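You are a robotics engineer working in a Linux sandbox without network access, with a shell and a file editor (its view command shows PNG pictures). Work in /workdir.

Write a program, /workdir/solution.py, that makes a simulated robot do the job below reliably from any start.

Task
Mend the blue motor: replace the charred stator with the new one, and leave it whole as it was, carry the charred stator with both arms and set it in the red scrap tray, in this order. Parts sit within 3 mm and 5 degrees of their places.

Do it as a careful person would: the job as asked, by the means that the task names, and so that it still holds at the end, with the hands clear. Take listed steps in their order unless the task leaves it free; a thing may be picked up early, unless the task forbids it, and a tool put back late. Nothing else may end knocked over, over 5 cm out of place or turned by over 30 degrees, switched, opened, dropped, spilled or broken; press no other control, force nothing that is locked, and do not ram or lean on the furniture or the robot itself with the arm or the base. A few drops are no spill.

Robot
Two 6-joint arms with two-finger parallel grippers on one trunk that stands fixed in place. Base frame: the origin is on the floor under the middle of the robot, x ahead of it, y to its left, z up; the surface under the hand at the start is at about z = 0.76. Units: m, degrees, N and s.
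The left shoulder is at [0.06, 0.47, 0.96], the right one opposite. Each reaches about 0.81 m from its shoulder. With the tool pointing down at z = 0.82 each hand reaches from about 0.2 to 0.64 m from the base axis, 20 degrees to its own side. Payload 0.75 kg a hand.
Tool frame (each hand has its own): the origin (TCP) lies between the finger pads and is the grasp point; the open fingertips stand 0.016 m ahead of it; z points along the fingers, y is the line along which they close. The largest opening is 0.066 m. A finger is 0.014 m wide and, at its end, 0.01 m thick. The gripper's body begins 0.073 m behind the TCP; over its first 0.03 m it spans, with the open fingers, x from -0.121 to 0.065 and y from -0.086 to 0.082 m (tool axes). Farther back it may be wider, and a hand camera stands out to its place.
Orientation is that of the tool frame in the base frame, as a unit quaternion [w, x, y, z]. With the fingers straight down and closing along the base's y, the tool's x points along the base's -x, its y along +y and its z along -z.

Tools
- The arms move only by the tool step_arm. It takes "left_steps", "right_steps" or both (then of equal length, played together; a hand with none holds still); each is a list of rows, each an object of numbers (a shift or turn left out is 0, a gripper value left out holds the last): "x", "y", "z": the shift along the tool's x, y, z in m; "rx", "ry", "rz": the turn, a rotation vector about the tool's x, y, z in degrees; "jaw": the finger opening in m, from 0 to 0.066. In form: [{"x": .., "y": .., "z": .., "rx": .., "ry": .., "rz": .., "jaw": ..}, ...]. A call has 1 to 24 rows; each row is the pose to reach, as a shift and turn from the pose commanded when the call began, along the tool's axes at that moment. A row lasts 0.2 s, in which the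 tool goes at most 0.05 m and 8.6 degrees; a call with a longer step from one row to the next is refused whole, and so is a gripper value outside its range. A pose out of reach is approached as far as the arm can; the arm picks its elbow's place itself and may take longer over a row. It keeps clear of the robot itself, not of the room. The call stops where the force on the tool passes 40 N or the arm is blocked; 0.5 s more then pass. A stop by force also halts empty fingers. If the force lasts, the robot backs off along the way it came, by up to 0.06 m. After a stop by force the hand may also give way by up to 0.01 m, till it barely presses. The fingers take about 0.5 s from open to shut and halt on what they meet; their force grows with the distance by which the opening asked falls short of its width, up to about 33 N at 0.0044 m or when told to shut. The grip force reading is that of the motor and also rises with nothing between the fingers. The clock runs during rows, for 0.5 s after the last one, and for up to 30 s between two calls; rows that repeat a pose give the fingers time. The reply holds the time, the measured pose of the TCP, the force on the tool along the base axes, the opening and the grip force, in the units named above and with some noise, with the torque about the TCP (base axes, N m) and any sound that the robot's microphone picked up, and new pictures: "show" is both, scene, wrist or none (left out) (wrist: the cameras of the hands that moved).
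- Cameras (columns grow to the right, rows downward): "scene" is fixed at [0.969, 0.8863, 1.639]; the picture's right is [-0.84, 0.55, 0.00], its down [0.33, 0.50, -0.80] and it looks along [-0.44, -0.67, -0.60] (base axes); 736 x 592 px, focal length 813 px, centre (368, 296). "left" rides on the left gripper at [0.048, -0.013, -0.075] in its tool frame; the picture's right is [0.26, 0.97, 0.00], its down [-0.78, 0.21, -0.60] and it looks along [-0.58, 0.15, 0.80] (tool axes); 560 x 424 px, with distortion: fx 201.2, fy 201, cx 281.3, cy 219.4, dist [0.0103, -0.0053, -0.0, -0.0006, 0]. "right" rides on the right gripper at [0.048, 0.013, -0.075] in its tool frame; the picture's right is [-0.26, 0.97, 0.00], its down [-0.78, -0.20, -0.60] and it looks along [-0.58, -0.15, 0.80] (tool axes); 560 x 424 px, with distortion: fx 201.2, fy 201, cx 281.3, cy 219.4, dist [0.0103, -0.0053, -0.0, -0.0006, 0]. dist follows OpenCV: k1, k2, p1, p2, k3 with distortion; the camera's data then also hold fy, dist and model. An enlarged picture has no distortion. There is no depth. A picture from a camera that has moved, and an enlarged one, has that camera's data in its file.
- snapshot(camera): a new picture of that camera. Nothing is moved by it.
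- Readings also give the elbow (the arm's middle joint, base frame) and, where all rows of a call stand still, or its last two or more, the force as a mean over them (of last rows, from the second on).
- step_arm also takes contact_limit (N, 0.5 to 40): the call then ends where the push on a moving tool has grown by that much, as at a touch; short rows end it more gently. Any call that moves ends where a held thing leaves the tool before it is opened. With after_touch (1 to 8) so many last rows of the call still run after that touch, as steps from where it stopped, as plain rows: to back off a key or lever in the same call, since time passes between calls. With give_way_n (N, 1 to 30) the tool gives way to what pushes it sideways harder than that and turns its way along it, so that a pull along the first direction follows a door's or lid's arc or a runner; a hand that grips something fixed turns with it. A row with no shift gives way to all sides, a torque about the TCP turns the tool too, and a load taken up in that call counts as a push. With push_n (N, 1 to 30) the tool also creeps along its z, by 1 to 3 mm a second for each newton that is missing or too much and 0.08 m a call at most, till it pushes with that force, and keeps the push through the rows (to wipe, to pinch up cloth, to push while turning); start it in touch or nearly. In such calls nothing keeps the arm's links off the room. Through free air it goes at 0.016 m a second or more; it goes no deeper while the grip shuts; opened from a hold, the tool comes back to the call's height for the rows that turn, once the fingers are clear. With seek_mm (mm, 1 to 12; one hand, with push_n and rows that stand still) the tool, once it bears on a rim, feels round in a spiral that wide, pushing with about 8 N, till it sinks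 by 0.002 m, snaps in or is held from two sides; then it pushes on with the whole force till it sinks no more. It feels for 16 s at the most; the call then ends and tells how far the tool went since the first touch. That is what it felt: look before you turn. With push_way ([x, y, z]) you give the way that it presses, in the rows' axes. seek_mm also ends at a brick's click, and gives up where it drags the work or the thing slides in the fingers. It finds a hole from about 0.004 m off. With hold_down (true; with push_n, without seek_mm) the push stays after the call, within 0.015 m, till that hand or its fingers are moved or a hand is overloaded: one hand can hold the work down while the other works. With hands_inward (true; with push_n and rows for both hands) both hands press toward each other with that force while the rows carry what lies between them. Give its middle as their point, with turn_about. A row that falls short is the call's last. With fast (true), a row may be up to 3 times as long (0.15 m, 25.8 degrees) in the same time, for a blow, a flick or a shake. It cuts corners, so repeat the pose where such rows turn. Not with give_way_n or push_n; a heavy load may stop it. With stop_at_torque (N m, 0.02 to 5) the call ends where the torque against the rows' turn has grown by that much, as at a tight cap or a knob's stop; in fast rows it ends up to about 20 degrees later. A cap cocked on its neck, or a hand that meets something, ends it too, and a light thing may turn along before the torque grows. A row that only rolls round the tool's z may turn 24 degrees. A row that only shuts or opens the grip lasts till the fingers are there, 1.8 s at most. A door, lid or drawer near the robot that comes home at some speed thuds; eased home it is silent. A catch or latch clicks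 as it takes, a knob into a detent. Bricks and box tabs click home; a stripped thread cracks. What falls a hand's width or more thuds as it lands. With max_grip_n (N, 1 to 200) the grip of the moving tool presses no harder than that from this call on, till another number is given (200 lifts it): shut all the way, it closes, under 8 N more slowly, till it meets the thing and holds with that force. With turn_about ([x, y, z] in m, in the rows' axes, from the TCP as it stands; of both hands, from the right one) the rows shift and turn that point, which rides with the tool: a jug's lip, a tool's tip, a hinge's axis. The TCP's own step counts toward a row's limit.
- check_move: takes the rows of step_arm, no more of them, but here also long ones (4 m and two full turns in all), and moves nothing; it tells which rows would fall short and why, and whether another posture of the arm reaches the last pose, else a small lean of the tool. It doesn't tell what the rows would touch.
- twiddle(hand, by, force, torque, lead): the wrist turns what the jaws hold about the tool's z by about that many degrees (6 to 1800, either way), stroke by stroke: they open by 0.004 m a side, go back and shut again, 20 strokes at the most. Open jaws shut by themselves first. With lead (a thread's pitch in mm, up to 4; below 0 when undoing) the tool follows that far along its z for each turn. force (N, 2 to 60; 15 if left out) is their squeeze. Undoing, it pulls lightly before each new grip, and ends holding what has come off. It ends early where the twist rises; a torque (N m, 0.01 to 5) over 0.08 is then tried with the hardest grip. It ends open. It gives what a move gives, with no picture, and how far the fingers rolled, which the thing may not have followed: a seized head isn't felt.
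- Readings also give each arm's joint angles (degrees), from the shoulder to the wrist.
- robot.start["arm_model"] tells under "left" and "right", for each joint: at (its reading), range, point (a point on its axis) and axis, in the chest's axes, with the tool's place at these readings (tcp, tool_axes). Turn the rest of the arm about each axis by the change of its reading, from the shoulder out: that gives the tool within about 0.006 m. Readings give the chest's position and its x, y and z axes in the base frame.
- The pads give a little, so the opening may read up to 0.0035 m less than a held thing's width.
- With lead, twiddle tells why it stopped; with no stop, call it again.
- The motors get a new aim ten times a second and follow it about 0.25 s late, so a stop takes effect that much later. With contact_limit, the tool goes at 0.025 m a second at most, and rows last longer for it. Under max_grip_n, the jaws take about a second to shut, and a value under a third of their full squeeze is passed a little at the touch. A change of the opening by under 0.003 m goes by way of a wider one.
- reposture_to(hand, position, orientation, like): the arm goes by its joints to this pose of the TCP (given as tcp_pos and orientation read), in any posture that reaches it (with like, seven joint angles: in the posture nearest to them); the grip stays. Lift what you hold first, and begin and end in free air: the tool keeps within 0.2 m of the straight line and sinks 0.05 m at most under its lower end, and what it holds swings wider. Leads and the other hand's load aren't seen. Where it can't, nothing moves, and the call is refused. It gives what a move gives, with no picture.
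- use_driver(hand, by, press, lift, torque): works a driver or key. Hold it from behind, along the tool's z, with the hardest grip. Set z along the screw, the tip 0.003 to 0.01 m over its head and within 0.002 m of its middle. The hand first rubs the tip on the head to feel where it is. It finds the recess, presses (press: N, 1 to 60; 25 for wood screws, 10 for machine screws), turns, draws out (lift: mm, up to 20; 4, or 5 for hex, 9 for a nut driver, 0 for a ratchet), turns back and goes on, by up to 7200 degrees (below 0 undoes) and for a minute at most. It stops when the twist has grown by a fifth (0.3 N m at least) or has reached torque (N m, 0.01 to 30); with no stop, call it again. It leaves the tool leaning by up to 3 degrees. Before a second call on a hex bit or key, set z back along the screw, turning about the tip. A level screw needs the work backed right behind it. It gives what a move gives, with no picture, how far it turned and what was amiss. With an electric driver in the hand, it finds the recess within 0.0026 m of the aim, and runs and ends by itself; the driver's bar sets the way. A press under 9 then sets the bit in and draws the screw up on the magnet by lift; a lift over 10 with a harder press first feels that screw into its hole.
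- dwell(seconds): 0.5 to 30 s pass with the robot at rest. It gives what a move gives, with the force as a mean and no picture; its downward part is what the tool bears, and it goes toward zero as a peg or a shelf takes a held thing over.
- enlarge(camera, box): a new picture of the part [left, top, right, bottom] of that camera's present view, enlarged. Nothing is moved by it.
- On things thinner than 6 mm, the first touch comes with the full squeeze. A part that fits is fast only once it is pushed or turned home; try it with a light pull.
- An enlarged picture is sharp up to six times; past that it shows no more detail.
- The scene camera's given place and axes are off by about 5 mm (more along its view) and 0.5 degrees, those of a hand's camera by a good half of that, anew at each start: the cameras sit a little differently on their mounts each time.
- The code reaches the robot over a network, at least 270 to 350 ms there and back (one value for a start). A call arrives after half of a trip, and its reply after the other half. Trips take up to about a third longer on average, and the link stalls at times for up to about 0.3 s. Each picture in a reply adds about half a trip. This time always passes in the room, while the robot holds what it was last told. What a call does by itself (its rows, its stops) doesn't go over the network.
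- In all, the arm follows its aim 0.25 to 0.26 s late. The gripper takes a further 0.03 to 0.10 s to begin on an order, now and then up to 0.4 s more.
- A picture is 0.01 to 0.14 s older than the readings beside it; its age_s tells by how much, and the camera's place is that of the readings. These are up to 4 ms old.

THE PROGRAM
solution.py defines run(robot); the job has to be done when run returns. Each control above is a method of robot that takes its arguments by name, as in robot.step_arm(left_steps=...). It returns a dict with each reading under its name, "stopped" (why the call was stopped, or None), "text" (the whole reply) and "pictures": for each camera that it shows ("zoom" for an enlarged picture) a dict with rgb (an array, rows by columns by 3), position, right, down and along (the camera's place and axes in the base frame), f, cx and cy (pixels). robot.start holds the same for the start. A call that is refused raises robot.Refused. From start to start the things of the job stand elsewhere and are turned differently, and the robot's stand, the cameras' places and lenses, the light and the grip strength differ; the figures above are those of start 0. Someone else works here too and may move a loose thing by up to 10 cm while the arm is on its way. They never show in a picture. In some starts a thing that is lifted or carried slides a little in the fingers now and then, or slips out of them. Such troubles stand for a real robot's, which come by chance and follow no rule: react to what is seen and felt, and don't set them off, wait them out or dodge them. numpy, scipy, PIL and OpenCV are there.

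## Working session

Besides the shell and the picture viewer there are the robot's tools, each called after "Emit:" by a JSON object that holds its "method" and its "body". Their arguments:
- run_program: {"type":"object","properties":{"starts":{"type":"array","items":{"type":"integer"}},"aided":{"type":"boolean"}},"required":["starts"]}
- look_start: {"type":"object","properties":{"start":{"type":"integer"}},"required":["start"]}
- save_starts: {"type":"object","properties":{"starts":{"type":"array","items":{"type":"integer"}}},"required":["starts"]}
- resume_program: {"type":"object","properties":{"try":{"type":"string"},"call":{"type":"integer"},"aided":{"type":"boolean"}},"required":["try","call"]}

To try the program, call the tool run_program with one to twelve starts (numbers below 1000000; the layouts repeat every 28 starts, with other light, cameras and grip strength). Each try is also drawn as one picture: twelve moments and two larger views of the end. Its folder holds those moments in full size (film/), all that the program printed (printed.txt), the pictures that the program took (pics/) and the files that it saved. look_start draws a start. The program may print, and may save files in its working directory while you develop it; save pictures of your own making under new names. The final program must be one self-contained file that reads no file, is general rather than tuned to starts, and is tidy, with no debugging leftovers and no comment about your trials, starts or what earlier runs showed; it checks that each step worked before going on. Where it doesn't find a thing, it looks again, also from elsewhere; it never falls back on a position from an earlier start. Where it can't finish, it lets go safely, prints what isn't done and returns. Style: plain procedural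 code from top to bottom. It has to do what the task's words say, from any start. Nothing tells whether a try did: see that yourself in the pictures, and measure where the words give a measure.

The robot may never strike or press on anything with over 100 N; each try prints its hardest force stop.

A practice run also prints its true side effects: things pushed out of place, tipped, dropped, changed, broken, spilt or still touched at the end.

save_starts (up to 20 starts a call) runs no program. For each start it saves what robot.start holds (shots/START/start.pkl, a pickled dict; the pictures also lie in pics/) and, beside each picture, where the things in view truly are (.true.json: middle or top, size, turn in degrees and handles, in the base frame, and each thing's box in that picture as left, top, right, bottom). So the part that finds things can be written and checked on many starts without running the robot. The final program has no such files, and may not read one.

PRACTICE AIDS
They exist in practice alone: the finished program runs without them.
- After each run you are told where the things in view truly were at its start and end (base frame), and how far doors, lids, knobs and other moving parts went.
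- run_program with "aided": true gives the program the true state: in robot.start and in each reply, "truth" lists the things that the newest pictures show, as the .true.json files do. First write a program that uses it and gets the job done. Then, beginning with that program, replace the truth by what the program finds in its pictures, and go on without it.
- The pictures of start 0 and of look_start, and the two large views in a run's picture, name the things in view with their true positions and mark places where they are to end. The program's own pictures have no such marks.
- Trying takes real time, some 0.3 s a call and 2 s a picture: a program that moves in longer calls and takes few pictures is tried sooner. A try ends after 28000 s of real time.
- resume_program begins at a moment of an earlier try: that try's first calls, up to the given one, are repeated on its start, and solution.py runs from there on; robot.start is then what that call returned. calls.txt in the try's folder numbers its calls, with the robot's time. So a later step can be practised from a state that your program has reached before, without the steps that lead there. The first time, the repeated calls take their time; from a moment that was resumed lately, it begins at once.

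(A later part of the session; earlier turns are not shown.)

```bash
cd /workdir; cat dev/p2_camera.py dev/p3_motion.py dev/p4_look.py
```

```text
# ---------------------------------------------------------------- the hands' own fingers in their cameras

def finger_edges(opening):
    """The fingers' outer edges as seen from the hand's camera, in the tool frame."""
    lines = []
    for side in (-1, 1):
        def at(x, y, z):
            return (x + 0.0034, side * (opening / 2 + y), z - 0.0006)
        lines += [(at(-0.0051, 0, 0.016), at(0.0051, 0, 0.016), 3),
                  (at(-0.0051, 0, 0.016), at(-0.0152, 0.0027, -0.014), 1),
                  (at(0.0051, 0.0017, 0.016), at(0.0114, 0.014, -0.014), 1)]
    return dict(circles=[], walls=[], solid=[], lines=lines, paint=[], pitch=0.0015)


def hide_fingers(view, tool, opening):
    """Marks the part of a hand camera's picture that its own fingers fill."""
    for side in (-1, 1):
        corners = np.array([(-0.0065, -0.001, 0.0175), (0.0065, -0.001, 0.0175), (0.0065, 0.003, 0.0175),
                            (0.013, 0.016, -0.014), (0.016, 0.034, -0.032), (0.012, 0.042, -0.046),
                            (-0.036, 0.005, -0.075), (0.012, 0.004, -0.075), (0, 0.04, -0.075)])
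        corners[:, 1] = side * (corners[:, 1] + opening / 2)
        corners[:, 0] += 0.0034
        hull = cv2.convexHull(np.clip(project(view, placed(tool, corners)), -3000, 3000).astype(np.int32))
        cv2.fillConvexPoly(view["clear"], hull, 0)
# ---------------------------------------------------------------- the robot

SHOULDER = {"left": np.array([0.06, 0.47, 0.96]), "right": np.array([0.06, -0.47, 0.96])}
BOTH = ("left", "right")
OPEN = 0.066
CRUISE = 1.02   # the height at which an empty hand clears every part
now = {}        # the robot's newest readings
aim = {}        # by hand: the pose last commanded
mount = {}      # by hand: how far its fingers lie from where its camera's data put them
slant = {}      # by hand: the rotation, in its own axes, from its orientation as read to its true one
places = {}     # by name: the pose in which a thing was last seen or left
homes = {}      # by name: the pose in which a thing stood before it was first touched
world = {}      # the bench's edge, the scene camera's data, the sounds heard, the load and the step's round


def require(condition, trouble):
    if not condition:
        raise RuntimeError(trouble)


def note(reply):
    now.update(reply)
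    world["heard"] += " ".join(re.findall(r"heard:.*", reply["text"]))
    log_reply(reply)  #D
    return reply


def tool(hand):
    w, x, y, z = now[hand + "_orientation"]
    return np.array(now[hand + "_tcp_pos"]), Rotation.from_quat([x, y, z, w]).as_matrix()


def true_tool(hand):
    return tool(hand)[0], tool(hand)[1] @ slant[hand]


def opening(hand):
    return now[hand + "_opening"]


def middle(hands):
    return np.mean([tool(hand)[0] for hand in hands], 0)


def sag(hands):
    """How far the hands hang under their commands: the more they bear, the farther."""
    return np.mean([aim[hand][0][2] - tool(hand)[0][2] for hand in hands])


def pointing(yaw, pitch):
    """Fingers pitched forward from straight down, toward the heading yaw, closing level."""
    return about_z(yaw) @ spin([0, -np.radians(pitch), 0]) @ np.diag([-1.0, 1.0, -1.0])


def outward(hand, point):
    return unit(flat(point - SHOULDER[hand]))


def facing(hand, point, pitch):
    """A hand's pose at a point, pitched in its arm's plane."""
    return point, pointing(heading(outward(hand, point)), pitch)


def arm_shape(hand, pose):
    """How far the wrist is from the shoulder, and how much it is bent down, for a hand's pose."""
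    wrist = pose[0] - 0.2 * pose[1][:, 2] - SHOULDER[hand]
    span = np.linalg.norm(wrist)
    forearm = 90 + np.degrees(np.arcsin(wrist[2] / span) - np.arccos(min(span / 0.606, 1)))
    return span, forearm - angle_between(pose[1][:, 2], -UP)


def easy_pitch(hand, point, least=5):
    """The steepest pitch with which the arm reaches a point without stretching out, short of a straight wrist."""
    for pitch in range(least, 62):
        span, bend = arm_shape(hand, facing(hand, point, pitch))
        if span < 0.555 or bend < 13:
            break
    return pitch


def grip_pitch(hand, point, level):
    """The pitch for gripping a shaft at a point: nearly level, the wrist clearly bent up, or else clearly bent down."""
    pitches, bend = (range(76, 85, 2), -8) if level else (range(2, 63, 3), 10.5)
    bends = np.array([arm_shape(hand, facing(hand, at_height(point, 0.89), pitch))[1] for pitch in pitches])
    return np.interp(-bend, -bends, pitches)


def wrist_angles(hand, pose):
    """Pitch (below zero), lean out of the arm's plane, and roll of a hand's pose."""
    return Rotation.from_matrix(facing(hand, pose[0], 0)[1].T @ pose[1]).as_euler("YXZ", degrees=True)


def wrist_pose(hand, point, angles):
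    return point, facing(hand, point, 0)[1] @ Rotation.from_euler("YXZ", angles, degrees=True).as_matrix()


def in_plane(hand, point, turn):
    """A hand pitched well forward is yawed into its arm's plane: a nearly straight wrist can't lean out of it."""
    yaw = wrap(heading(outward(hand, point)) - heading(turn[:, 2]))
    return point, about_z(yaw) @ turn if turn[2, 2] > -0.87 and abs(yaw) < 14 else turn


def command(robot, targets, speed, jaw=None, **options):
    """Sends the hands together to commanded poses, at so many m a row; tells why they stopped short."""
    ends, count = {}, 1
    for hand, target in targets.items():
        ends[hand] = a, b = wrist_angles(hand, aim[hand]), wrist_angles(hand, target)
        turn = np.linalg.norm(b - a) + 1.2 * angle_between(outward(hand, target[0]), outward(hand, aim[hand][0]))
        count = int(np.ceil(max(count, np.linalg.norm(target[0] - aim[hand][0]) / speed, turn / 6.3)))
    steps, paths = {}, {}
    for hand, (a, b) in ends.items():
        start, way = aim[hand][0], targets[hand][0] - aim[hand][0]
        paths[hand] = [wrist_pose(hand, start + part * way, a + part * (b - a))
                       for part in np.arange(min(count, 24) + 1) / count]
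        steps[hand + "_steps"] = rows = []
        for pose in paths[hand][1:]:
            by, turn = compose(inverse(aim[hand]), pose)
            rows.append(dict(zip(("x", "y", "z", "rx", "ry", "rz"),
                                 np.r_[by, Rotation.from_matrix(turn).as_rotvec(degrees=True)].tolist())))
        if jaw is not None:
            rows[0]["jaw"] = jaw
    reply = note(robot.step_arm(**steps, **options))
    short = re.search(r"(\w+) hand out of reach.*?row (\d+)", reply["text"])
    for hand, path in paths.items():
        aim[hand] = tool(hand) if reply["stopped"] else path[int(short[2]) - (short[1] == hand) if short else -1]
    if reply["stopped"] or short or count <= 24:
        return reply["stopped"] or (short and short[0])
    return command(robot, targets, speed, **options)


def move(robot, goals, speed=0.025, **options):
    """Takes the hands to true poses, allowing for how they trail their commands."""
    targets = {}
    for hand, (point, turn) in goals.items():
        here, present = true_tool(hand)
        targets[hand] = in_plane(hand, aim[hand][0] + point - here, turn @ present.T @ aim[hand][1])
    return command(robot, targets, speed, **options)


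def settle(robot, goals, tolerance=0.002, speed=0.012, jaw=None):
    """Takes the hands through free air to true poses, and makes up for what they fall short."""
    for _ in range(5):
        move(robot, goals, speed, jaw=jaw)
        require(not now["stopped"], f"a hand met something ({now['stopped']})")
        jaw, miss = None, max(np.linalg.norm(tool(hand)[0] - goals[hand][0]) for hand in goals)
        if miss < tolerance:
            return
    require(miss < tolerance + 0.007, "a hand doesn't get to its place")


def shift(robot, hands, by, speed=0.004):
    """Shifts the hands' commands by a vector."""
    return command(robot, {hand: in_plane(hand, aim[hand][0] + by, aim[hand][1]) for hand in hands}, speed)


def jaws(robot, hands, width):
    """Opens or shuts the fingers. A stop by force halts them, so the order is then given again."""
    for _ in range(3):
        command(robot, {hand: aim[hand] for hand in hands}, 1, width)
        if not now["stopped"]:
            break


def relax(robot, hands):
    """Takes the strain out of the arms, so that the hands neither push nor pull."""
    command(robot, {hand: in_plane(hand, tool(hand)[0] + UP * 0.005, tool(hand)[1]) for hand in hands}, 0.01)


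def travel(robot, hand, pose):
    """Takes an empty hand up, and then across to a place over a pose."""
    point, turn = true_tool(hand)
    if point[2] < CRUISE - 0.04:
        point = flat(point) + UP * CRUISE
        pitch = angle_between(turn[:, 2], -UP)
        if pitch < easy_pitch(hand, point):
            turn = spin(turn[:, 1] * np.radians(pitch - easy_pitch(hand, point))) @ turn
        move(robot, {hand: (point, turn)}, 0.02)
        require(tool(hand)[0][2] > CRUISE - 0.06, "a hand doesn't come up")
    point, turn = in_plane(hand, flat(pose[0]) + UP * max(pose[0][2], CRUISE), pose[1] @ slant[hand].T)
    like = list(now[hand + "_joint angles"][:4]) + [0, float(arm_shape(hand, (point, turn))[1]), 0]
    note(robot.reposture_to(hand=hand, position=point.tolist(), like=like,
                            orientation=np.roll(Rotation.from_matrix(turn).as_quat(), 1).tolist()))
    aim[hand] = tool(hand) if now["stopped"] else (point, turn)
    require(not now["stopped"], f"a hand met something ({now['stopped']})")


def stand_by(robot):
    """Takes both hands to their own sides, clear of the things and of the scene camera's view."""
    for hand in sorted(BOTH, key=lambda hand: -tool(hand)[0][2]):
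        pose = facing(hand, SHOULDER[hand] * [1, 0.75, 1] + [0.28, 0, 0.09], 10)
        if np.linalg.norm(tool(hand)[0] - pose[0]) > 0.04:
            travel(robot, hand, pose)
# ---------------------------------------------------------------- looking

SHAPES = {"motor": MOTOR, "cover": COVER, "housing": HOUSING, "new stator": STATOR, "charred stator": STATOR,
          "rest": REST, "tray": TRAY}


def upright(point, yaw=0.0):
    return point, about_z(yaw)


def at_height(point, height):
    return flat(point) + UP * height


def gap(a, b):
    return np.linalg.norm(flat(a - b))


def yaw_of(pose):
    return heading(pose[1][:, 0])


def lean_of(pose):
    return angle_between(pose[1][:, 2], UP)


def on_axis(pose, height):
    return pose[0] + height * pose[1][:, 2]


def merit_of(sighting):
    return sighting[1]


def has_corners(name):
    return "blocks" in SHAPES[name]


def others(name, point):
    """The things that may hide a part, as they stand to it when it is at a point."""
    return [(SHAPES[other], (pose[0] - point, pose[1])) for other, pose in places.items() if other != name]


def is_seated(name):
    """Whether a part was last seen standing in the middle of the housing."""
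    return (SHAPES[name] is STATOR and "housing" in places and lean_of(places[name]) < 2
            and gap(places[name][0], places["housing"][0]) < 0.0025)


def scene_view(robot, point=None, half=0.14):
    """The scene camera's picture, or an enlarged one around a point, placed as the hands found it."""
    if point is None:
        picture = note(robot.snapshot(camera="scene"))["pictures"]["scene"]
        world["camera"] = {key: picture[key] for key in ("position", "right", "down", "along", "f", "cx", "cy")}
        world["corner"] = np.array(picture["rgb"].shape[1::-1])
    else:
        camera, point = world["camera"], point - world["offset"]
        size = camera["f"] * half / ((point - camera["position"]) @ camera["along"]) * np.array([1, 0.8])
        corner = np.clip(project(camera, point) - size, 0, world["corner"] - 2 * size)
        box = [int(x) for x in np.r_[corner, corner + 2 * size]]
        picture = note(robot.enlarge(camera="scene", box=box))["pictures"]["zoom"]
    return prepare(dict(picture, position=picture["position"] + world["offset"]))


def locate(view, name, guess, lean, aim=0):
    """A part's pose in a picture, at the height of the guess, and its merit."""
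    shape, hiding = SHAPES[name], others(name, guess[0])
    pose, merit = fit(view, shape, guess, doubt(view, guess, 0.012, 0.008, lean, aim, 14 * has_corners(name)), hiding)
    turn, clear = 0, 0
    if name == "new stator":
        turn, clear = turn_by_leads(view, pose, hiding)
    elif name in ("motor", "cover", "housing"):
        turn, clear = turn_by_holes(view, shape, pose, hiding)
    ray = pose[0] + pose[1][:, 2] * 0.04 - view["position"]
    point = pose[0] + ray * (guess[0][2] - pose[0][2]) / ray[2]
    return (point, pose[1] @ about_z(turn * (clear > 1.3))), merit


def look_at(robot, name, guess):
    """A part's pose near a guess, upright unless the scene camera plainly shows it leaning, and its merit."""
    view = scene_view(robot, guess[0] + UP * 0.04, 0.2 if name == "tray" else 0.15)
    pose, merit = locate(view, name, guess, 0.2)
    if SHAPES[name] is STATOR and merit < 0.95:
        leaning, better = locate(view, name, guess, 5 if merit > 0.55 else 10)
        if lean_of(leaning) > 3 and better > merit + 0.03:
            return leaning, better
    return pose, merit


def scene_sightings(robot, name, height):
    """Poses and merits of a part: where it was last, and then wherever the scene camera shows its colours."""
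    yaw = yaw_of(places[name]) if name in places else -90
    if name in places:
        yield look_at(robot, name, upright(at_height(places[name][0], height), yaw))
    if name == "cover":
        yield look_at(robot, name, upright(at_height(places["housing"][0], ON_MOTOR), yaw))
    for turn in (0, 30) if has_corners(name) else (0,):
        for guess in likely_places(scene_view(robot), SHAPES[name], height):
            yield look_at(robot, name, upright(guess, yaw + turn))


def hand_sightings(robot, name, height):
    """Poses and merits of a part, as each hand's camera shows it from high over its half of the bench."""
    for hand, point in (("right", np.array([0.44, -0.22, 1.11])), ("left", np.array([0.44, 0.17, 1.11]))):
        pose = facing(hand, point, easy_pitch(hand, point))
        travel(robot, hand, pose)
        settle(robot, {hand: pose}, 0.02, 0.02, OPEN)
        view = hand_view(robot, hand)
        stand_by(robot)
        if name == "cover":
            falls = likely_falls(view, places["housing"][0])
            yield max((fit(view, COVER, fall, doubt(view, fall, 0.015, 0.012, 8, 2)) for fall in falls), key=merit_of)
        for guess in likely_places(view, SHAPES[name], height):
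            if gap(guess, point) < 0.27:
                pose, merit = locate(view, name, upright(guess, -90), 0.2, 3)
                yield upright(pose[0], yaw_of(pose)), merit


def best_of(name, sightings, best=(None, 0)):
    """The first plain sighting of a part, or else the best one, passing over those of its twin."""
    twins = [pose[0] for other, pose in places.items() if other != name and SHAPES[other] is SHAPES[name]]
    for pose, merit in sightings:
        if merit > best[1] and all(gap(pose[0], twin) > 0.06 for twin in twins):
            best = pose, merit
        if best[1] > 0.93:
            break
    return best


def find(robot, name, height):
    """The pose of a part that stands at a height; the cover may also have fallen on the motor."""
    best = best_of(name, scene_sightings(robot, name, height))
    if best[1] < (0.93 if name == "cover" else 0.72):
        best = best_of(name, hand_sightings(robot, name, height), best)
    require(best[1] > 0.72, f"the {name} isn't seen")
    places[name] = best[0]
    log_found(name, best[0])  #D
    return best[0]


def confirm(robot, name, hands):
    """Looks once more at a part that the hands have just gripped, as someone may have moved it meanwhile."""
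    pose, merit = locate(scene_view(robot, places[name][0] + UP * 0.04), name, places[name], 0.2)
    if merit > 0.72:
        places[name] = pose
    log_found("gripped " + name, places[name])  #D
    require(gap(middle(hands), on_axis(places[name], 0.1)) < 0.03, f"the {name} has been moved")
    return places[name]


def hand_view(robot, hand):
    """A new picture from a hand's camera, placed by the fingers' mount and the hand's true orientation."""
    view = prepare(note(robot.snapshot(camera=hand))["pictures"][hand])
    point, turn = tool(hand)
    error = turn @ slant[hand] @ turn.T
    view["position"] = point + error @ (view["position"] - point - turn @ mount[hand])
    for axis in ("right", "down", "along"):
        view[axis] = error @ view[axis]
    hide_fingers(view, true_tool(hand), opening(hand))
    return view


def calibrate_mount(hand, picture):
    point, turn = tool(hand)
    pose = fit(prepare(picture), finger_edges(opening(hand)), (point, turn), np.diag([0.003] * 3 + [1e-4] * 3) ** 2)[0]
    mount[hand] = (pose[0] - point) @ turn


def sight(robot, hand, name, guess, rough=False):
    """Where a standing part is for this hand; the way its axis shows corrects the hand's slant."""
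    view, point = hand_view(robot, hand), tool(hand)[0]
    shift, rise, turn = (0.02, 0.008, 3) if rough else (0.005, 0.004, 1.5)
    askew = np.sin(np.radians(lean_of(guess)))
    cover = doubt(view, guess, shift, rise + shift * askew, 0.3 + 2 * turn * askew, turn, 4 * has_corners(name))
    shape, hiding = SHAPES[name], others(name, places[name][0])
    if is_seated(name):
        shape, hiding = SEATED, [other for other in hiding if other[0] is not HOUSING]
    pose, merit = fit(view, shape, guess, cover, hiding)
    require(merit > 0.58, f"the {hand} hand doesn't see the {name}")
    level = swing(pose[1][:, 2], guess[1][:, 2])
    slant[hand] = tool(hand)[1].T @ level @ true_tool(hand)[1]
    foot = point + level @ (pose[0] - point)
    require(gap(foot, places[name][0]) < 0.045, f"the {name} has been moved")
    return foot, level @ pose[1]
```

```bash
cd /workdir; cat dev/p5_hands.py
```

```text
# ---------------------------------------------------------------- gripping and dragging

HIGH_GRIP, LOW_GRIP = 0.127, 0.086      # where the hands hold a stator's shaft, over its foot


def shaft_pose(hand, stator, height, level, back=0.0):
    """A hand's pose for gripping a shaft from the side, or that far back from it."""
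    point = on_axis(stator, height) + back * (0.4 * UP - outward(hand, stator[0]))
    turn = facing(hand, point, grip_pitch(hand, point, level))[1]
    return point - 0.002 * turn[:, 0], turn


def wider():
    """How much farther off a step's first look is taken in this round, so that a new try has a new view."""
    return 0.02 * (world["round"] % 3)


def holds_shaft(hand):
    """The shaft is 0.015 thick; it keeps the fingers farther apart where it leans."""
    return 0.012 < opening(hand) < 0.024


def near_shaft(robot, name, grips, backs):
    """Brings the hands close to a stator; tells where each sees it. grips: by hand, (height, level)."""
    seen = {hand: places[name] for hand in grips}
    for hand in grips:
        travel(robot, hand, shaft_pose(hand, seen[hand], *grips[hand], 0.13 + wider()))
    for back in [0.12 + wider()] + backs:
        settle(robot, {hand: shaft_pose(hand, seen[hand], *grips[hand], back) for hand in grips}, 0.02, 0.02, 0.04)
        seen = {hand: sight(robot, hand, name, seen[hand], back > 0.1) for hand in grips}
    return seen


def grip_shaft(robot, name, grips):
    seen = near_shaft(robot, name, grips, [0.05, 0.02])
    settle(robot, {hand: shaft_pose(hand, seen[hand], *grips[hand]) for hand in grips}, 0.0025)
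    for hand in grips: rep(hand, "at shaft", shaft_pose(hand, seen[hand], *grips[hand])[0])  #D
    jaws(robot, grips, 0)
    require(all(holds_shaft(hand) for hand in grips), "the fingers missed the shaft")


def leave_shaft(robot, hands):
    relax(robot, hands)
    jaws(robot, hands, 0.04)
    world["load"] = None
    move(robot, {hand: (tool(hand)[0] + UP * 0.035 - 0.07 * outward(hand, tool(hand)[0]), true_tool(hand)[1])
                 for hand in hands}, 0.012)


def touch_down(robot, hand, point, press=0.008):
    """Lowers a hand over a point until it bears on what is under it."""
    for _ in range(10):
        before = tool(hand)[0]
        shift(robot, [hand], 0.8 * flat(point - before) - UP * 0.006)
        rep(hand, "down")  #D
        if tool(hand)[0][2] > before[2] - 0.002 and sag([hand]) < -press:
            return
    require(False, "the fingers find nothing to bear on")


def lies_firm(cover):
    """Whether the cover lies level, on the bench or on the housing."""
    return lean_of(cover) < 3 and min(abs(cover[0][2] - BENCH), abs(cover[0][2] - ON_MOTOR)) < 0.003


def hover_over(robot, name, heights, pitch, yaw=None):
    """Brings the right hand down a round part's axis, by these heights over its foot; tells where it sees the part."""
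    hand, seen = "right", places[name]
    tip = swing(UP, seen[1][:, 2])
    for height in heights:
        first = height == heights[0]
        point = on_axis(seen, height + wider() * first)
        if first or yaw is None:
            pose = point, tip @ facing(hand, point, max(pitch, easy_pitch(hand, seen[0] + UP * height, 0)))[1]
        else:
            pose = point, tip @ pointing(yaw, pitch)
        if first:
            travel(robot, hand, pose)
        settle(robot, {hand: pose}, 0.02, 0.02, OPEN)
        seen = sight(robot, hand, name, seen, first)
    return seen


def grip_hub(robot, name, pitch, yaw=None):
    """Grips the cover's hub with the right hand, as deep as its dome allows."""
    hand, seen = "right", hover_over(robot, name, (0.2, 0.14, 0.075), pitch, yaw)
    turn = swing(UP, seen[1][:, 2]) @ (facing(hand, seen[0], pitch)[1] if yaw is None else pointing(yaw, pitch))
    point = on_axis(seen, 0.036) - 0.011 * turn[:, 2] - 0.0034 * turn[:, 0]
    settle(robot, {hand: (point + 0.006 * seen[1][:, 2], turn)}, jaw=0.056)
    if lies_firm(places[name]):
        touch_down(robot, hand, point, 0.005)
    else:
        settle(robot, {hand: (point, turn)}, 0.0025, 0.004)
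    jaws(robot, [hand], 0)
    rep(hand, "hub", now["right_gripper_force"])  #D
    require(0.04 < opening(hand) < 0.05, "the fingers missed the cover's hub")


def slide(robot, hand, by, twist=0.0, tolerance=0.0035):
    """Drags what a hand holds over the bench, and then takes the sideways strain out of the arm."""
    goal, turn = tool(hand)[0] + by, about_z(twist) @ true_tool(hand)[1]
    for gain in (1.0, 0.7, 0.7, 0.8, 1.0, 1.0, 1.0):
        miss = flat(goal - tool(hand)[0])
        if np.linalg.norm(miss) < tolerance or miss @ by < 0:
            break
        stopped = move(robot, {hand: (tool(hand)[0] + gain * miss, turn)}, 0.004)
        rep(hand, "slide", goal)  #D
        if stopped:
            break
    shift(robot, [hand], flat(tool(hand)[0] - aim[hand][0]), 0.01)


def drag_tray(robot, by, twist=0.0):
    """Pinches the tray's left wall, where the pull passes through its middle, and drags it."""
    hand, tray, ahead = "left", places["tray"], np.clip(0.1 * by[0] / (by[1] + 1e-9), -0.03, 0.06)

    def pinch_pose(height, back=0.0):
        turn = about_z(wrap(yaw_of(tray), 90))
        return tray[0] + turn @ [ahead - back, 0.0985 - back / 4, height], turn @ pointing(0, 24)

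    travel(robot, hand, pinch_pose(0.2, 0.13))
    for height, back in ((0.2, 0.13), (0.11, 0.05)):
        settle(robot, {hand: pinch_pose(height, back)}, 0.02, 0.02, 0.034)
        tray = sight(robot, hand, "tray", tray, height == 0.2)
    homes.setdefault("tray", places["tray"])
    settle(robot, {hand: pinch_pose(0.065)}, 0.003, 0.02)
    settle(robot, {hand: pinch_pose(0.031)}, 0.003, 0.008)
    jaws(robot, [hand], 0)
    rep(hand, "tray")  #D
    require(0.0012 < opening(hand) < 0.007, "the fingers missed the tray's wall")
    lever = flat(tool(hand)[0] - tray[0])
    slide(robot, hand, by + about_z(twist) @ lever - lever, twist, 0.006)
    jaws(robot, [hand], 0.02)
    places["tray"] = upright(places["tray"][0] + by, yaw_of(places["tray"]) + twist)


def drag_empty_rest(robot, by):
    """Sets the shut fingertips in the rest's hole and drags it."""
    rest = places["rest"]
    hand = min(BOTH, key=lambda hand: max(gap(point, SHOULDER[hand]) for point in (rest[0], rest[0] + by)))
    pitch = max(easy_pitch(hand, point + UP * 0.04) for point in (rest[0], rest[0] + by))
    for height, back in ((0.16, 0.09), (0.09, 0.03)):
        point = rest[0] + UP * height - back * outward(hand, rest[0])
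        pose = facing(hand, point, min(pitch, grip_pitch(hand, point, False)))
        if height == 0.16:
            travel(robot, hand, pose)
        settle(robot, {hand: pose}, 0.02, 0.02, OPEN)
        rest = sight(robot, hand, "rest", rest, height == 0.16)
    turn = facing(hand, rest[0], pitch)[1]
    point = rest[0] + UP * 0.03 - 0.012 * turn[:, 2] - 0.0034 * turn[:, 0]
    settle(robot, {hand: (point + UP * 0.012, turn)}, 0.003, jaw=0.0)
    touch_down(robot, hand, point, 0.002)
    shift(robot, [hand], UP * (0.006 - sag([hand])))
    slide(robot, hand, by, 0, 0.008)
    places["rest"] = upright(places["rest"][0] + by, yaw_of(places["rest"]))


# ---------------------------------------------------------------- carrying
# A load is a dict: its name, its hands, the upper one of them, their offset from its foot and the least opening that
# holds it; for a stator the hands' wrist angles and how far apart they are, for the cover the hand's turn.

def carried(load):
    """Where the foot of a load is."""
    return middle(load["hands"]) - load["offset"]


def stretch(load):
    """How far out the arms that hold a load are, taken together."""
    return sum(gap(carried(load), SHOULDER[hand]) for hand in load["hands"])


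def apart():
    """How much higher the left hand is than the right one."""
    return tool("left")[0][2] - tool("right")[0][2]


def even_out(robot, load):
    """Where one hand has slid up the shaft, shares the weight out again, and allows for the load hanging lower."""
    slid = apart() - load["apart"]
    if abs(slid) > 0.007:
        print("slid", slid)  #D
        load["apart"] += slid
        load["offset"][2] += abs(slid) / 2
        if not now["stopped"]:
            command(robot, {hand: (aim[hand][0] + UP * slid * share, aim[hand][1])
                            for hand, share in zip(BOTH, (0.5, -0.5))}, 0.004)


def regrip(robot, load, hand, holder, before):
    """A hand that has lost the shaft takes it again, beside the one that still holds it."""
    jaws(robot, [hand], 0.04)
    shift(robot, [holder], UP * (0.03 - sag([holder])), 0.006)
    point = tool(holder)[0] + before[hand] - before[holder]
    height = np.clip(point[2] - tool(holder)[0][2], -1, 0.034) + tool(holder)[0][2]
    settle(robot, {hand: wrist_pose(hand, at_height(point, height), load[hand])}, 0.003, 0.008, 0.04)
    jaws(robot, [hand], 0)
    rep(hand, "regrip")  #D
    require(holds_shaft(hand), "the fingers missed the shaft")
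    load["offset"] += (tool(hand)[0] - point) / 2
    load["apart"] = apart()
    shift(robot, [hand], UP * (0.03 - sag([hand])), 0.006)


def glide(robot, load, by, speed=0.003):
    """Shifts a load. A cover keeps its turn; round a shaft the hands follow their arms."""
    goals, before = {}, {hand: tool(hand)[0] for hand in load["hands"]}
    for hand, point in before.items():
        if "turn" not in load and np.linalg.norm(by[:2]) > 0.015:
            level = hand != load["upper"]
            load[hand][0] += grip_pitch(hand, point, level) - grip_pitch(hand, point + by, level)
        goals[hand] = (point + by, load["turn"]) if "turn" in load else wrist_pose(hand, point + by, load[hand])
    stopped = move(robot, goals, speed)
    log_glide(load)  #D
    holders = [hand for hand in goals if opening(hand) > load["width"]]
    places[load["name"]] = upright(carried(load), yaw_of(places[load["name"]]))
    require(holders, f"the {load['name']} slipped out of the fingers")
    require("out of reach" not in str(stopped), f"the arms don't reach that far with the {load['name']}")
    for hand in set(goals) - set(holders):
        regrip(robot, load, hand, holders[0], before)
        stopped = None
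    if "apart" in load:
        even_out(robot, load)
    return stopped


def take_stator(robot, name, upper):
    """Grips a stator's shaft with both hands, one over the other, and stands it upright if it leans."""
    stator = places[name]
    if gap(stator[0], SHOULDER[upper]) > 0.765:
        upper = min(BOTH, key=lambda hand: gap(stator[0], SHOULDER[hand]))
    grips = {upper: (HIGH_GRIP, False), "left" if upper == "right" else "right": (LOW_GRIP, True)}
    grip_shaft(robot, name, grips)
    stator = confirm(robot, name, BOTH)
    if lean_of(stator) > 2:
        move(robot, {hand: (tool(hand)[0] - flat(stator[1][:, 2]) * (grips[hand][0] - 0.028), true_tool(hand)[1])
                     for hand in BOTH}, 0.003)
    foot = at_height(on_axis(stator, 0.028), stator[0][2])
    world["load"] = dict({hand: wrist_angles(hand, true_tool(hand)) for hand in BOTH},
                         name=name, hands=BOTH, upper=upper, offset=middle(BOTH) - foot, width=0.011, apart=apart())
    return world["load"]


def take_cover(robot, name, pitch, yaw=None):
    grip_hub(robot, name, pitch, yaw)
    offset = tool("right")[0] - confirm(robot, name, ["right"])[0] if lies_firm(places[name]) else UP * 0.047
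    world["load"] = dict(name=name, hands=["right"], upper="right", offset=offset, width=0.038,
                         turn=true_tool("right")[1])
    return world["load"]


def leave_cover(robot):
    relax(robot, ["right"])
    jaws(robot, ["right"], 0.06)
    world["load"] = None


def hoist(robot, load, height):
    """Lifts by short steps. Far out the shoulders can't lift a stator, so the elbows do, on a slant away from them."""
    start, far = carried(load), stretch(load) > 1.29
    for _ in range(16):
        foot = carried(load)
        if foot[2] > height - 0.003:
            return
        rise = min(height - foot[2] + 0.002, 0.048 - sag(load["hands"]), 0.022 if "turn" not in load else 0.05)
        drift = flat(start - foot) + outward(load["upper"], start) * 0.5 * far * (foot[2] + 0.012 - start[2])
        glide(robot, load, UP * rise + 0.7 * drift, 0.004)
    require(False, f"the {load['name']} doesn't come up")


def carry(robot, load, target, tolerance=0.003, stride=0.035, speed=0.003):
    """Takes a load level to a place. Far out it sinks if both arms fold, so the upper hand's arm keeps opening."""
    for _ in range(16):
        hoist(robot, load, target[2] - 0.004)
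        miss, away = target - carried(load), outward(load["upper"], carried(load))
        distance = np.linalg.norm(miss[:2])
        if distance < tolerance:
            return
        by = flat(miss) * min(1, stride / distance)
        if stretch(load) > 1.36 and distance > 0.05:
            by += away * max(0, 0.003 - by @ away)
        glide(robot, load, by + UP * np.clip(miss[2], -0.004, 0.003), speed)
    require(distance < 0.01, f"the {load['name']} doesn't get to its place")


def lower(robot, load, target, stride=0.025, press=0.006, stop=False):
    """Lowers a load over a place until it stands on something, or stops there; tells how far over it the foot is."""
    for _ in range(30):
        before = carried(load)
        if stop and before[2] < target[2] + 0.002:
            break
        step = np.clip(before[2] - target[2] - 0.003, 0.006, stride)
        if glide(robot, load, 0.7 * flat(target - before) - UP * step):
            break
        if carried(load)[2] > before[2] - 0.002 and sag(load["hands"]) < -press:
            break
    return carried(load)[2] - target[2]
```

```bash
cd /workdir; cat dev/p6_job.py
```

```text
# ---------------------------------------------------------------- the job
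# Each step looks first and returns True if its work is done; else it works, and is called again to check.


def spot(name, height=BENCH):
    """A working place. Both arms can lift a stator only close to the bench's edge, midway between them."""
    ahead, left = dict(motor=([0.05, 0.045, 0.035], [-0.15, -0.135, -0.125]),
                       rest=([0.165, 0.15, 0.14], [-0.005, 0.012, 0.022]),
                       cover=([0.11, 0.11, 0.11], [-0.38, -0.37, -0.36]),
                       aside=([0.04, 0.035, 0.025], [0.085, 0.105, 0.115]),
                       waiting=([0.035, 0.03, 0.025], [-0.02, -0.02, -0.035]),
                       back=([0.195, 0.19, 0.18], [-0.005, -0.02, -0.065]),
                       tray=([0.07, 0.06, 0.045], [0.185, 0.175, 0.15]))[name]
    edge, edges = world["edge"], [0.388, 0.438, 0.488]
    return np.array([edge + np.interp(edge, edges, ahead), np.interp(edge, edges, left), height])


def footing(point):
    """The height at which a stator's foot stands at a place."""
    for name, reach, height in (("housing", 0.05, IN_MOTOR), ("rest", 0.03, ON_REST), ("tray", 0.08, IN_TRAY)):
        if name in places and gap(point, places[name][0]) < reach:
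            return height
    return BENCH


def find_stator(robot, name):
    if name == "new stator" and "rest" not in places:
        return find(robot, name, ON_REST)
    stator = find(robot, name, footing(places[name][0]))
    return stator if abs(stator[0][2] - footing(stator[0])) < 0.002 else find(robot, name, footing(stator[0]))


def slack():
    """A dragged thing moves by jerks, so each round of a step accepts it a little farther from its place."""
    return 0.002 * world["round"]


def get_bearings(robot):
    """Ties the scene camera to the hands by the new stator, which all three see, and finds the bench's edge."""
    scene_view(robot)
    before = find_stator(robot, "new stator")
    seen = near_shaft(robot, "new stator", {hand: (HIGH_GRIP, False) for hand in BOTH}, [0.05])
    stator = find_stator(robot, "new stator")
    require(gap(stator[0], before[0]) < 0.004, "the new stator has moved")
    view = scene_view(robot, stator[0] + UP * 0.04)
    shown = fit(view, STATOR, stator, doubt(view, stator, 0.02, 0.015, 0.2, 0))[0][0]
    foot = at_height((seen["left"][0] + seen["right"][0]) / 2, ON_REST)
    require(np.linalg.norm(foot - shown) < 0.06, "the cameras disagree about the new stator")
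    world["offset"] = world["offset"] + foot - shown
    places["new stator"] = foot, stator[1]
    stand_by(robot)
    world["edge"] = bench_edge(scene_view(robot))
    print("offset", world["offset"], "edge", world["edge"], [seen[h][0] for h in BOTH])  #D
    return True


def clear_tray(robot):
    """Drags the tray left of the place where the charred stator is set aside."""
    tray = find(robot, "tray", BENCH)
    least = spot("aside")[1] + 0.18 + 0.1 * abs(np.sin(np.radians(wrap(yaw_of(tray), 90))))
    if tray[0][1] > least - 0.006 - slack():
        return True
    drag_tray(robot, np.array([0, least + 0.006 - tray[0][1], 0]))


def push_rest_back(robot):
    """Drags the new stator, on its rest, behind the places where the motor and the charred stator will stand."""
    stator = find_stator(robot, "new stator")
    if gap(stator[0], spot("rest")) < 0.009 + slack():
        return True
    grip_shaft(robot, "new stator", {"left": (LOW_GRIP, False)})
    homes.setdefault("rest", stator)
    slide(robot, "left", flat(spot("rest") - stator[0]))
    leave_shaft(robot, ["left"])
    places["new stator"] = spot("rest", ON_REST), stator[1]


def cover_is_loose():
    """The cover pops as it comes off, and snaps as it goes home."""
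    return world["heard"].rfind("pop") > world["heard"].rfind("snap")


def pull_cover(robot, load, stator):
    """Pulls straight up until the cover pops off, and then draws it off the stator's shaft."""
    seat = carried(load)
    while not cover_is_loose():
        seat = carried(load)
        require(seat[2] < ON_MOTOR + 0.004, "the fingers slide up the cover's hub")
        require(sag(["right"]) < 0.06 and not shift(robot, ["right"], UP * 0.005), "the cover doesn't come off")
        log_glide(load)  #D
    turn = places.pop("motor")[1]
    for name, height in (("housing", BENCH), (stator, IN_MOTOR), ("cover", ON_MOTOR)):
        places[name] = at_height(seat, height), turn
    load["name"] = "cover"
    for height in (0.03, 0.06, 0.1, 0.135):
        glide(robot, load, 0.6 * flat(seat - carried(load)) + UP * (ON_MOTOR + height - carried(load)[2]), 0.005)


def park_cover(robot, load):
    hoist(robot, load, ON_MOTOR + 0.13)
    carry(robot, load, spot("cover", ON_MOTOR + 0.135), 0.01, 0.3, 0.01)
    glide(robot, load, spot("cover", BENCH + 0.04) - carried(load), 0.01)
    lower(robot, load, spot("cover"))
    leave_cover(robot)


def rescue_cover(robot):
    """Picks the cover up from where it has fallen, along its own axis, levels it and lays it aside."""
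    point, turn = places["cover"]
    load = take_cover(robot, "cover", easy_pitch("right", point + UP * 0.19) if lean_of((point, turn)) < 25 else 5)
    glide(robot, load, 0.035 * turn[:, 2])
    hoist(robot, load, ON_MOTOR + 0.14)
    load["turn"] = swing(turn[:, 2], UP) @ load["turn"]
    glide(robot, load, UP * 0.002)
    park_cover(robot, load)


def join_up(stator):
    """From here on the cover, the housing and the stator between them are one thing."""
    places["motor"] = places.pop("cover")
    world["holes"] = yaw_of(places.pop("housing"))
    del places[stator]


def find_cover(robot, stator):
    """The loose cover's pose, or None if it is on the housing, round that stator."""
    if "cover" in places:
        cover = find(robot, "cover", BENCH)
        if not lies_firm(cover) or gap(cover[0], places["housing"][0]) > 0.03:
            return cover
        join_up(stator)


def open_motor(robot):
    """Drags the motor between the arms, pulls its cover off and lays that aside."""
    cover = find_cover(robot, "charred stator")
    if cover and lies_firm(cover) and gap(cover[0], spot("cover")) < 0.07:
        find(robot, "housing", BENCH)
        return True
    if cover:
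        return rescue_cover(robot)
    motor = find(robot, "motor", ON_MOTOR)
    target = spot("motor", ON_MOTOR) + 0.5 * flat(places["new stator"][0] - spot("rest")) + [0.002, 0.005, 0]
    pitch = max(easy_pitch("right", motor[0] + UP * 0.05), easy_pitch("right", target + UP * 0.19))
    load = take_cover(robot, "motor", max(pitch, 10 if world["round"] % 2 else 22))
    homes.setdefault("motor", places["motor"])
    relax(robot, ["right"])
    slide(robot, "right", flat(target - carried(load)))
    mark("pop")  #D
    pull_cover(robot, load, "charred stator")
    park_cover(robot, load)


def shift_charred(robot, target, upper, clearance):
    """Carries the charred stator with both hands from where it was just found to a place."""
    load = take_stator(robot, "charred stator", upper)
    mark("gripped")  #D
    hoist(robot, load, clearance)
    carry(robot, load, at_height(target, clearance))
    lower(robot, load, target)
    leave_shaft(robot, BOTH)


def take_out_charred(robot):
    stator = find_stator(robot, "charred stator")
    if gap(stator[0], spot("aside")) < 0.02:
        return True
    shift_charred(robot, spot("aside"), "right", 0.82)


def feel_for_seat(robot, load):
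    """Moves a stator that stands lightly on the rim of its seat round in a small circle, until it drops in."""
    rim, offset = carried(load)[2], np.zeros(3)
    for angle in range(0, 405, 45):
        shift(robot, BOTH, 0.008 * about_z(angle)[:, 0] - offset)
        log_glide(load)  #D
        offset = 0.008 * about_z(angle)[:, 0]
        if carried(load)[2] < rim - 0.0035:
            break
    shift(robot, BOTH, -0.6 * offset)
    return carried(load)[2] < rim - 0.003


def draw_near(robot, load):
    """Drags the rest, by the stator on it, as near as the housing and the charred stator allow."""
    start = carried(load)
    points = [start + [x, y, 0] for x in np.arange(-0.04, 0, 0.002) for y in (0, -0.005, 0.005, -0.01, 0.01)]
    target = next((point for point in points if gap(point, places["housing"][0]) > 0.163
                   and gap(point, places["charred stator"][0]) > 0.142), start)
    print("draw near", start, target)  #D
    for _ in range(4):
        if carried(load)[0] < target[0] + 0.004:
            break
        glide(robot, load, 0.7 * flat(target - carried(load)) + UP * (0.024 - sag(BOTH)))


def put_in_new(robot):
    """Sets the new stator on its seat at the bottom of the housing."""
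    seat = at_height(find(robot, "housing", BENCH)[0], IN_MOTOR)
    stator = find_stator(robot, "new stator")
    if is_seated("new stator"):
        return True
    load = take_stator(robot, "new stator", "left")
    homes.setdefault("rest", stator)
    mark("gripped")  #D
    if "rest" not in places:
        draw_near(robot, load)
        places["rest"] = at_height(carried(load), BENCH), stator[1]
    clearance = 0.824 if gap(stator[0], seat) > 0.01 else 0.78
    hoist(robot, load, clearance)
    carry(robot, load, at_height(seat, clearance))
    mark("over")  #D
    for _ in range(2):
        if lower(robot, load, seat, 0.012, -0.011) < 0.0035 or not feel_for_seat(robot, load):
            break
    lower(robot, load, carried(load) - UP * 0.002, press=0.002)
    leave_shaft(robot, BOTH)


def twist_to_holes(robot, hand, stator):
    """How far the new stator has to turn for its leads to lie to the housing's holes as the old one's did."""
    view, stator = hand_view(robot, hand), upright(stator[0], yaw_of(places["housing"]))
    stator = fit(view, SEATED, stator, doubt(view, stator, 0.003, 0.003, 0.3, 1))[0]
    housing = on_axis(stator, BENCH - IN_MOTOR), stator[1]
    (holes, holes_clear), (leads, leads_clear) = turn_by_holes(view, HOUSING, housing), turn_by_leads(view, stator)
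    print("twist", holes, holes_clear, leads, leads_clear, housing[0] - stator[0]); tr(NEW, BOT)  #D
    require(holes_clear > 1.5 and leads_clear > 0.7, "the stator's leads or the housing's holes don't show")
    return np.clip(wrap(holes - leads), -60, 60)


def turn_new(robot):
    """Turns the new stator on its seat, by its shaft."""
    find(robot, "housing", BENCH)
    hand, stator = "right", find_stator(robot, "new stator")
    pitch, yaw = easy_pitch(hand, stator[0] + UP * 0.14, 0), heading(outward(hand, stator[0]))
    stator = hover_over(robot, "new stator", [0.22], pitch)
    for _ in range(4):
        settle(robot, {hand: (stator[0] + UP * (0.19 + wider() / 2), pointing(yaw, pitch + 6))}, 0.02, 0.012, OPEN)
        stator = sight(robot, hand, "new stator", stator)
        twist = twist_to_holes(robot, hand, stator)
        if abs(twist) < 2:
            return True
        turn = pointing(yaw - twist / 2, pitch)
        settle(robot, {hand: (on_axis(stator, 0.16), turn)}, 0.004, jaw=0.04)
        settle(robot, {hand: (on_axis(stator, 0.132) - 0.002 * turn[:, 0], turn)})
        jaws(robot, [hand], 0)
        require(holds_shaft(hand), "the fingers missed the shaft")
        point, turn = true_tool(hand)
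        for _ in range(2):
            move(robot, {hand: (point, about_z(twist) @ turn)})
        jaws(robot, [hand], 0.04)


def line_up_cover(robot, load, target, turn):
    """Levels the held cover, turns it like the housing and brings its hub over the shaft, by the scene camera."""
    for _ in range(4):
        foot = carried(load)
        cover, merit = locate(scene_view(robot, foot + UP * 0.02), "cover", (foot, turn), 3)
        require(merit > 0.58, "the cover isn't seen in the hand")
        load["offset"] = middle(load["hands"]) - at_height(on_axis(cover, 0.038), foot[2])
        log_found("cover", cover); print("   hub", carried(load))  #D
        twist = yaw_of(cover) - heading(turn[:, 0])
        if gap(carried(load), target) < 0.002 and lean_of(cover) < 1.5 and abs(twist) < 1.7:
            return
        load["turn"] = upright(foot, heading(turn[:, 0]))[1] @ cover[1].T @ true_tool("right")[1]
        glide(robot, load, flat(target - carried(load)))


def put_cover_on(robot):
    """Sets the cover over the shaft, hole over hole, and presses it until it snaps home."""
    hand, housing, cover = "right", find(robot, "housing", BENCH), places["cover"]
    target, twist = at_height(find_stator(robot, "new stator")[0], ON_MOTOR), wrap(yaw_of(housing) - yaw_of(cover), 120)
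    pitch = max(easy_pitch(hand, cover[0] + UP * 0.05), easy_pitch(hand, target + UP * 0.19))
    load = take_cover(robot, "cover", pitch, heading(outward(hand, target)) - twist)
    mark("cover gripped")  #D
    hoist(robot, load, ON_MOTOR + 0.13)
    load["turn"], places["cover"] = about_z(twist) @ load["turn"], (carried(load), housing[1])
    carry(robot, load, target + UP * 0.13, 0.006, 0.3, 0.01)
    glide(robot, load, flat(target - carried(load)) + UP * (target[2] + 0.125 - carried(load)[2]))
    mark("cover over")  #D
    for _ in range(4):
        line_up_cover(robot, load, target, housing[1])
        if lower(robot, load, target + UP * 0.086, 0.02, 0.002, True) < 0.003:
            lower(robot, load, target + UP * 0.068, 0.006, 0.002, True)
        if carried(load)[2] < ON_MOTOR + 0.072:
            lower(robot, load, target + UP * 0.022, 0.016, 0.008, True)
            line_up_cover(robot, load, target, housing[1])
            lower(robot, load, target, 0.01, 0.016)
        print("left over", carried(load)[2] - ON_MOTOR)  #D
        if not cover_is_loose():
            leave_cover(robot)
            return join_up("new stator")
        if 0.068 < carried(load)[2] - ON_MOTOR < 0.092:
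            load["offset"][2] += carried(load)[2] - ON_SHAFT
        hoist(robot, load, carried(load)[2] + 0.012)
    park_cover(robot, load)


def close_motor(robot):
    """Puts the cover on. Where that goes wrong, lays it aside again and checks the stator before the next try."""
    cover = find_cover(robot, "new stator")
    if not cover:
        motor = find(robot, "motor", ON_MOTOR)
        if not cover_is_loose() and abs(wrap(yaw_of(motor) - world["holes"], 120)) < 3.8 + 0.2 * world["round"]:
            return True
        load = take_cover(robot, "motor", max(easy_pitch("right", motor[0] + UP * 0.19), 16))
        pull_cover(robot, load, "new stator")
        park_cover(robot, load)
    elif lies_firm(cover):
        put_cover_on(robot)
    else:
        rescue_cover(robot)
    if "cover" in places:
        for step in (put_in_new, turn_new):
            see_through(robot, step)


def motor_home(robot):
    """Drags the motor back to where it stood, short of the place where the charred stator is to wait."""
    motor, (home, turn) = find(robot, "motor", ON_MOTOR), homes["motor"]
    away = flat(home - spot("waiting"))
    home = home + unit(away) * np.clip(0.19 - np.linalg.norm(away), 0, 0.025)
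    twist = wrap(heading(turn[:, 0]) - yaw_of(motor))
    if gap(motor[0], home) < 0.01 + slack() and abs(twist) < 10:
        return True
    take_cover(robot, "motor", max(easy_pitch("right", point + UP * 0.05) for point in (home, motor[0])))
    relax(robot, ["right"])
    slide(robot, "right", flat(home - motor[0]), twist)
    leave_cover(robot)
    places["motor"] = home, turn


def clear_rest(robot):
    """Drags the empty rest back from the place where the charred stator is to wait."""
    rest = find(robot, "rest", BENCH)
    room = np.linalg.norm(np.clip(abs((spot("waiting") - rest[0]) @ rest[1]) - 0.05, 0, 1)) - 0.067
    if room > 0.016 - slack() / 2:
        return True
    drag_empty_rest(robot, spot("back") - rest[0])


def make_way(robot):
    """Carries the charred stator out of the way of the tray."""
    stator = find_stator(robot, "charred stator")
    if gap(stator[0], spot("waiting")) < 0.014 + slack() / 2 and lean_of(stator) < 3:
        return True
    shift_charred(robot, spot("waiting"), "left", 0.79)


def fetch_tray(robot):
    """Drags the tray to where both arms reach into it."""
    tray = find(robot, "tray", BENCH)
    if gap(tray[0], spot("tray")) < 0.012 + slack():
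        return True
    drag_tray(robot, spot("tray") - tray[0], -wrap(yaw_of(tray), 90) * 0.7)


def scrap_charred(robot):
    """Carries the charred stator with both arms and sets it in the tray."""
    tray, stator = find(robot, "tray", BENCH), find_stator(robot, "charred stator")
    if gap(stator[0], tray[0]) < 0.045 and lean_of(stator) < 3:
        return True
    shift_charred(robot, at_height(tray[0], IN_TRAY) + tray[1] @ [0.02, -0.012, 0], "right", 0.815)


def tray_home(robot):
    tray = find(robot, "tray", BENCH)
    home = homes.get("tray", tray)
    twist = wrap(yaw_of(home) - yaw_of(tray), 90)
    if gap(tray[0], home[0]) < 0.02 + slack() and abs(twist) < 15:
        return True
    by = flat(home[0] - tray[0])
    drag_tray(robot, by, twist)
    places["charred stator"] = places["charred stator"][0] + by, places["charred stator"][1]


def rest_home(robot):
    rest, home = find(robot, "rest", BENCH), homes["rest"]
    if gap(rest[0], home[0]) < 0.022 + slack():
        return True
    drag_empty_rest(robot, flat(home[0] - rest[0]))


JOB = [(get_bearings, "finding the new stator"), (clear_tray, "making room beside the tray"),
       (push_rest_back, "making room beside the new stator"), (open_motor, "opening the motor"),
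       (take_out_charred, "taking the charred stator out"), (put_in_new, "seating the new stator"),
       (turn_new, "turning the new stator to its place"), (close_motor, "closing the motor"),
       (motor_home, "putting the motor back"), (clear_rest, "making room in front of the stator rest"),
       (make_way, "making way for the tray"), (fetch_tray, "fetching the tray"),
       (scrap_charred, "setting the charred stator in the tray"), (tray_home, "putting the tray back"),
       (rest_home, "putting the stator rest back")]


def let_go(robot):
    """Sets down what the hands still hold, opens them and draws them back."""
    load, world["load"] = world["load"], None
    if load and load["name"] == "cover" and opening("right") > load["width"]:
        park_cover(robot, load)
    elif load and any(opening(hand) > load["width"] for hand in load["hands"]):
        lower(robot, dict(load, width=-1), at_height(carried(load), BENCH), 0.012)
    low = [hand for hand in BOTH if tool(hand)[0][2] < CRUISE - 0.04]
    if low:
        relax(robot, low)
        for hand in low:
            jaws(robot, [hand], min(opening(hand) + 0.02, OPEN))
        move(robot, {hand: (tool(hand)[0] + UP * 0.03 - 0.06 * tool(hand)[1][:, 2], true_tool(hand)[1])
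                     for hand in low}, 0.012)


def see_through(robot, step):
    """Repeats a step until it finds its work done; after a mishap it lets go and looks anew."""
    for number in range(8):
        world["round"] = number
        try:
            if world.pop("mishap", False):
                let_go(robot)
                slant.update(left=np.eye(3), right=np.eye(3))
            mark(step.__name__)  #D
            stand_by(robot)
            if step(robot):
                return True
        except (RuntimeError, robot.Refused) as trouble:
            print(f"Trouble: {trouble}")
            world["mishap"] = True
    return False


def run(robot):
    robot = begin(robot)  #D
    world.update(offset=np.zeros(3), load=None, heard="")
    note(robot.start)
    for hand in BOTH:
        slant[hand], aim[hand] = np.eye(3), tool(hand)
        calibrate_mount(hand, robot.start["pictures"][hand])
    undone, halted = [], False
    for step, words in JOB:
        if halted or not see_through(robot, step):
            undone.append(words)
            halted = halted or step not in (turn_new, tray_home)
    try:
        let_go(robot)
        stand_by(robot)
    except (RuntimeError, robot.Refused) as trouble:
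        undone.append(f"taking the hands clear ({trouble})")
    mark("end")  #D
    print(f"Not done: {', '.join(undone)}." if undone else "The motor is mended and the charred stator is in the tray.")
```

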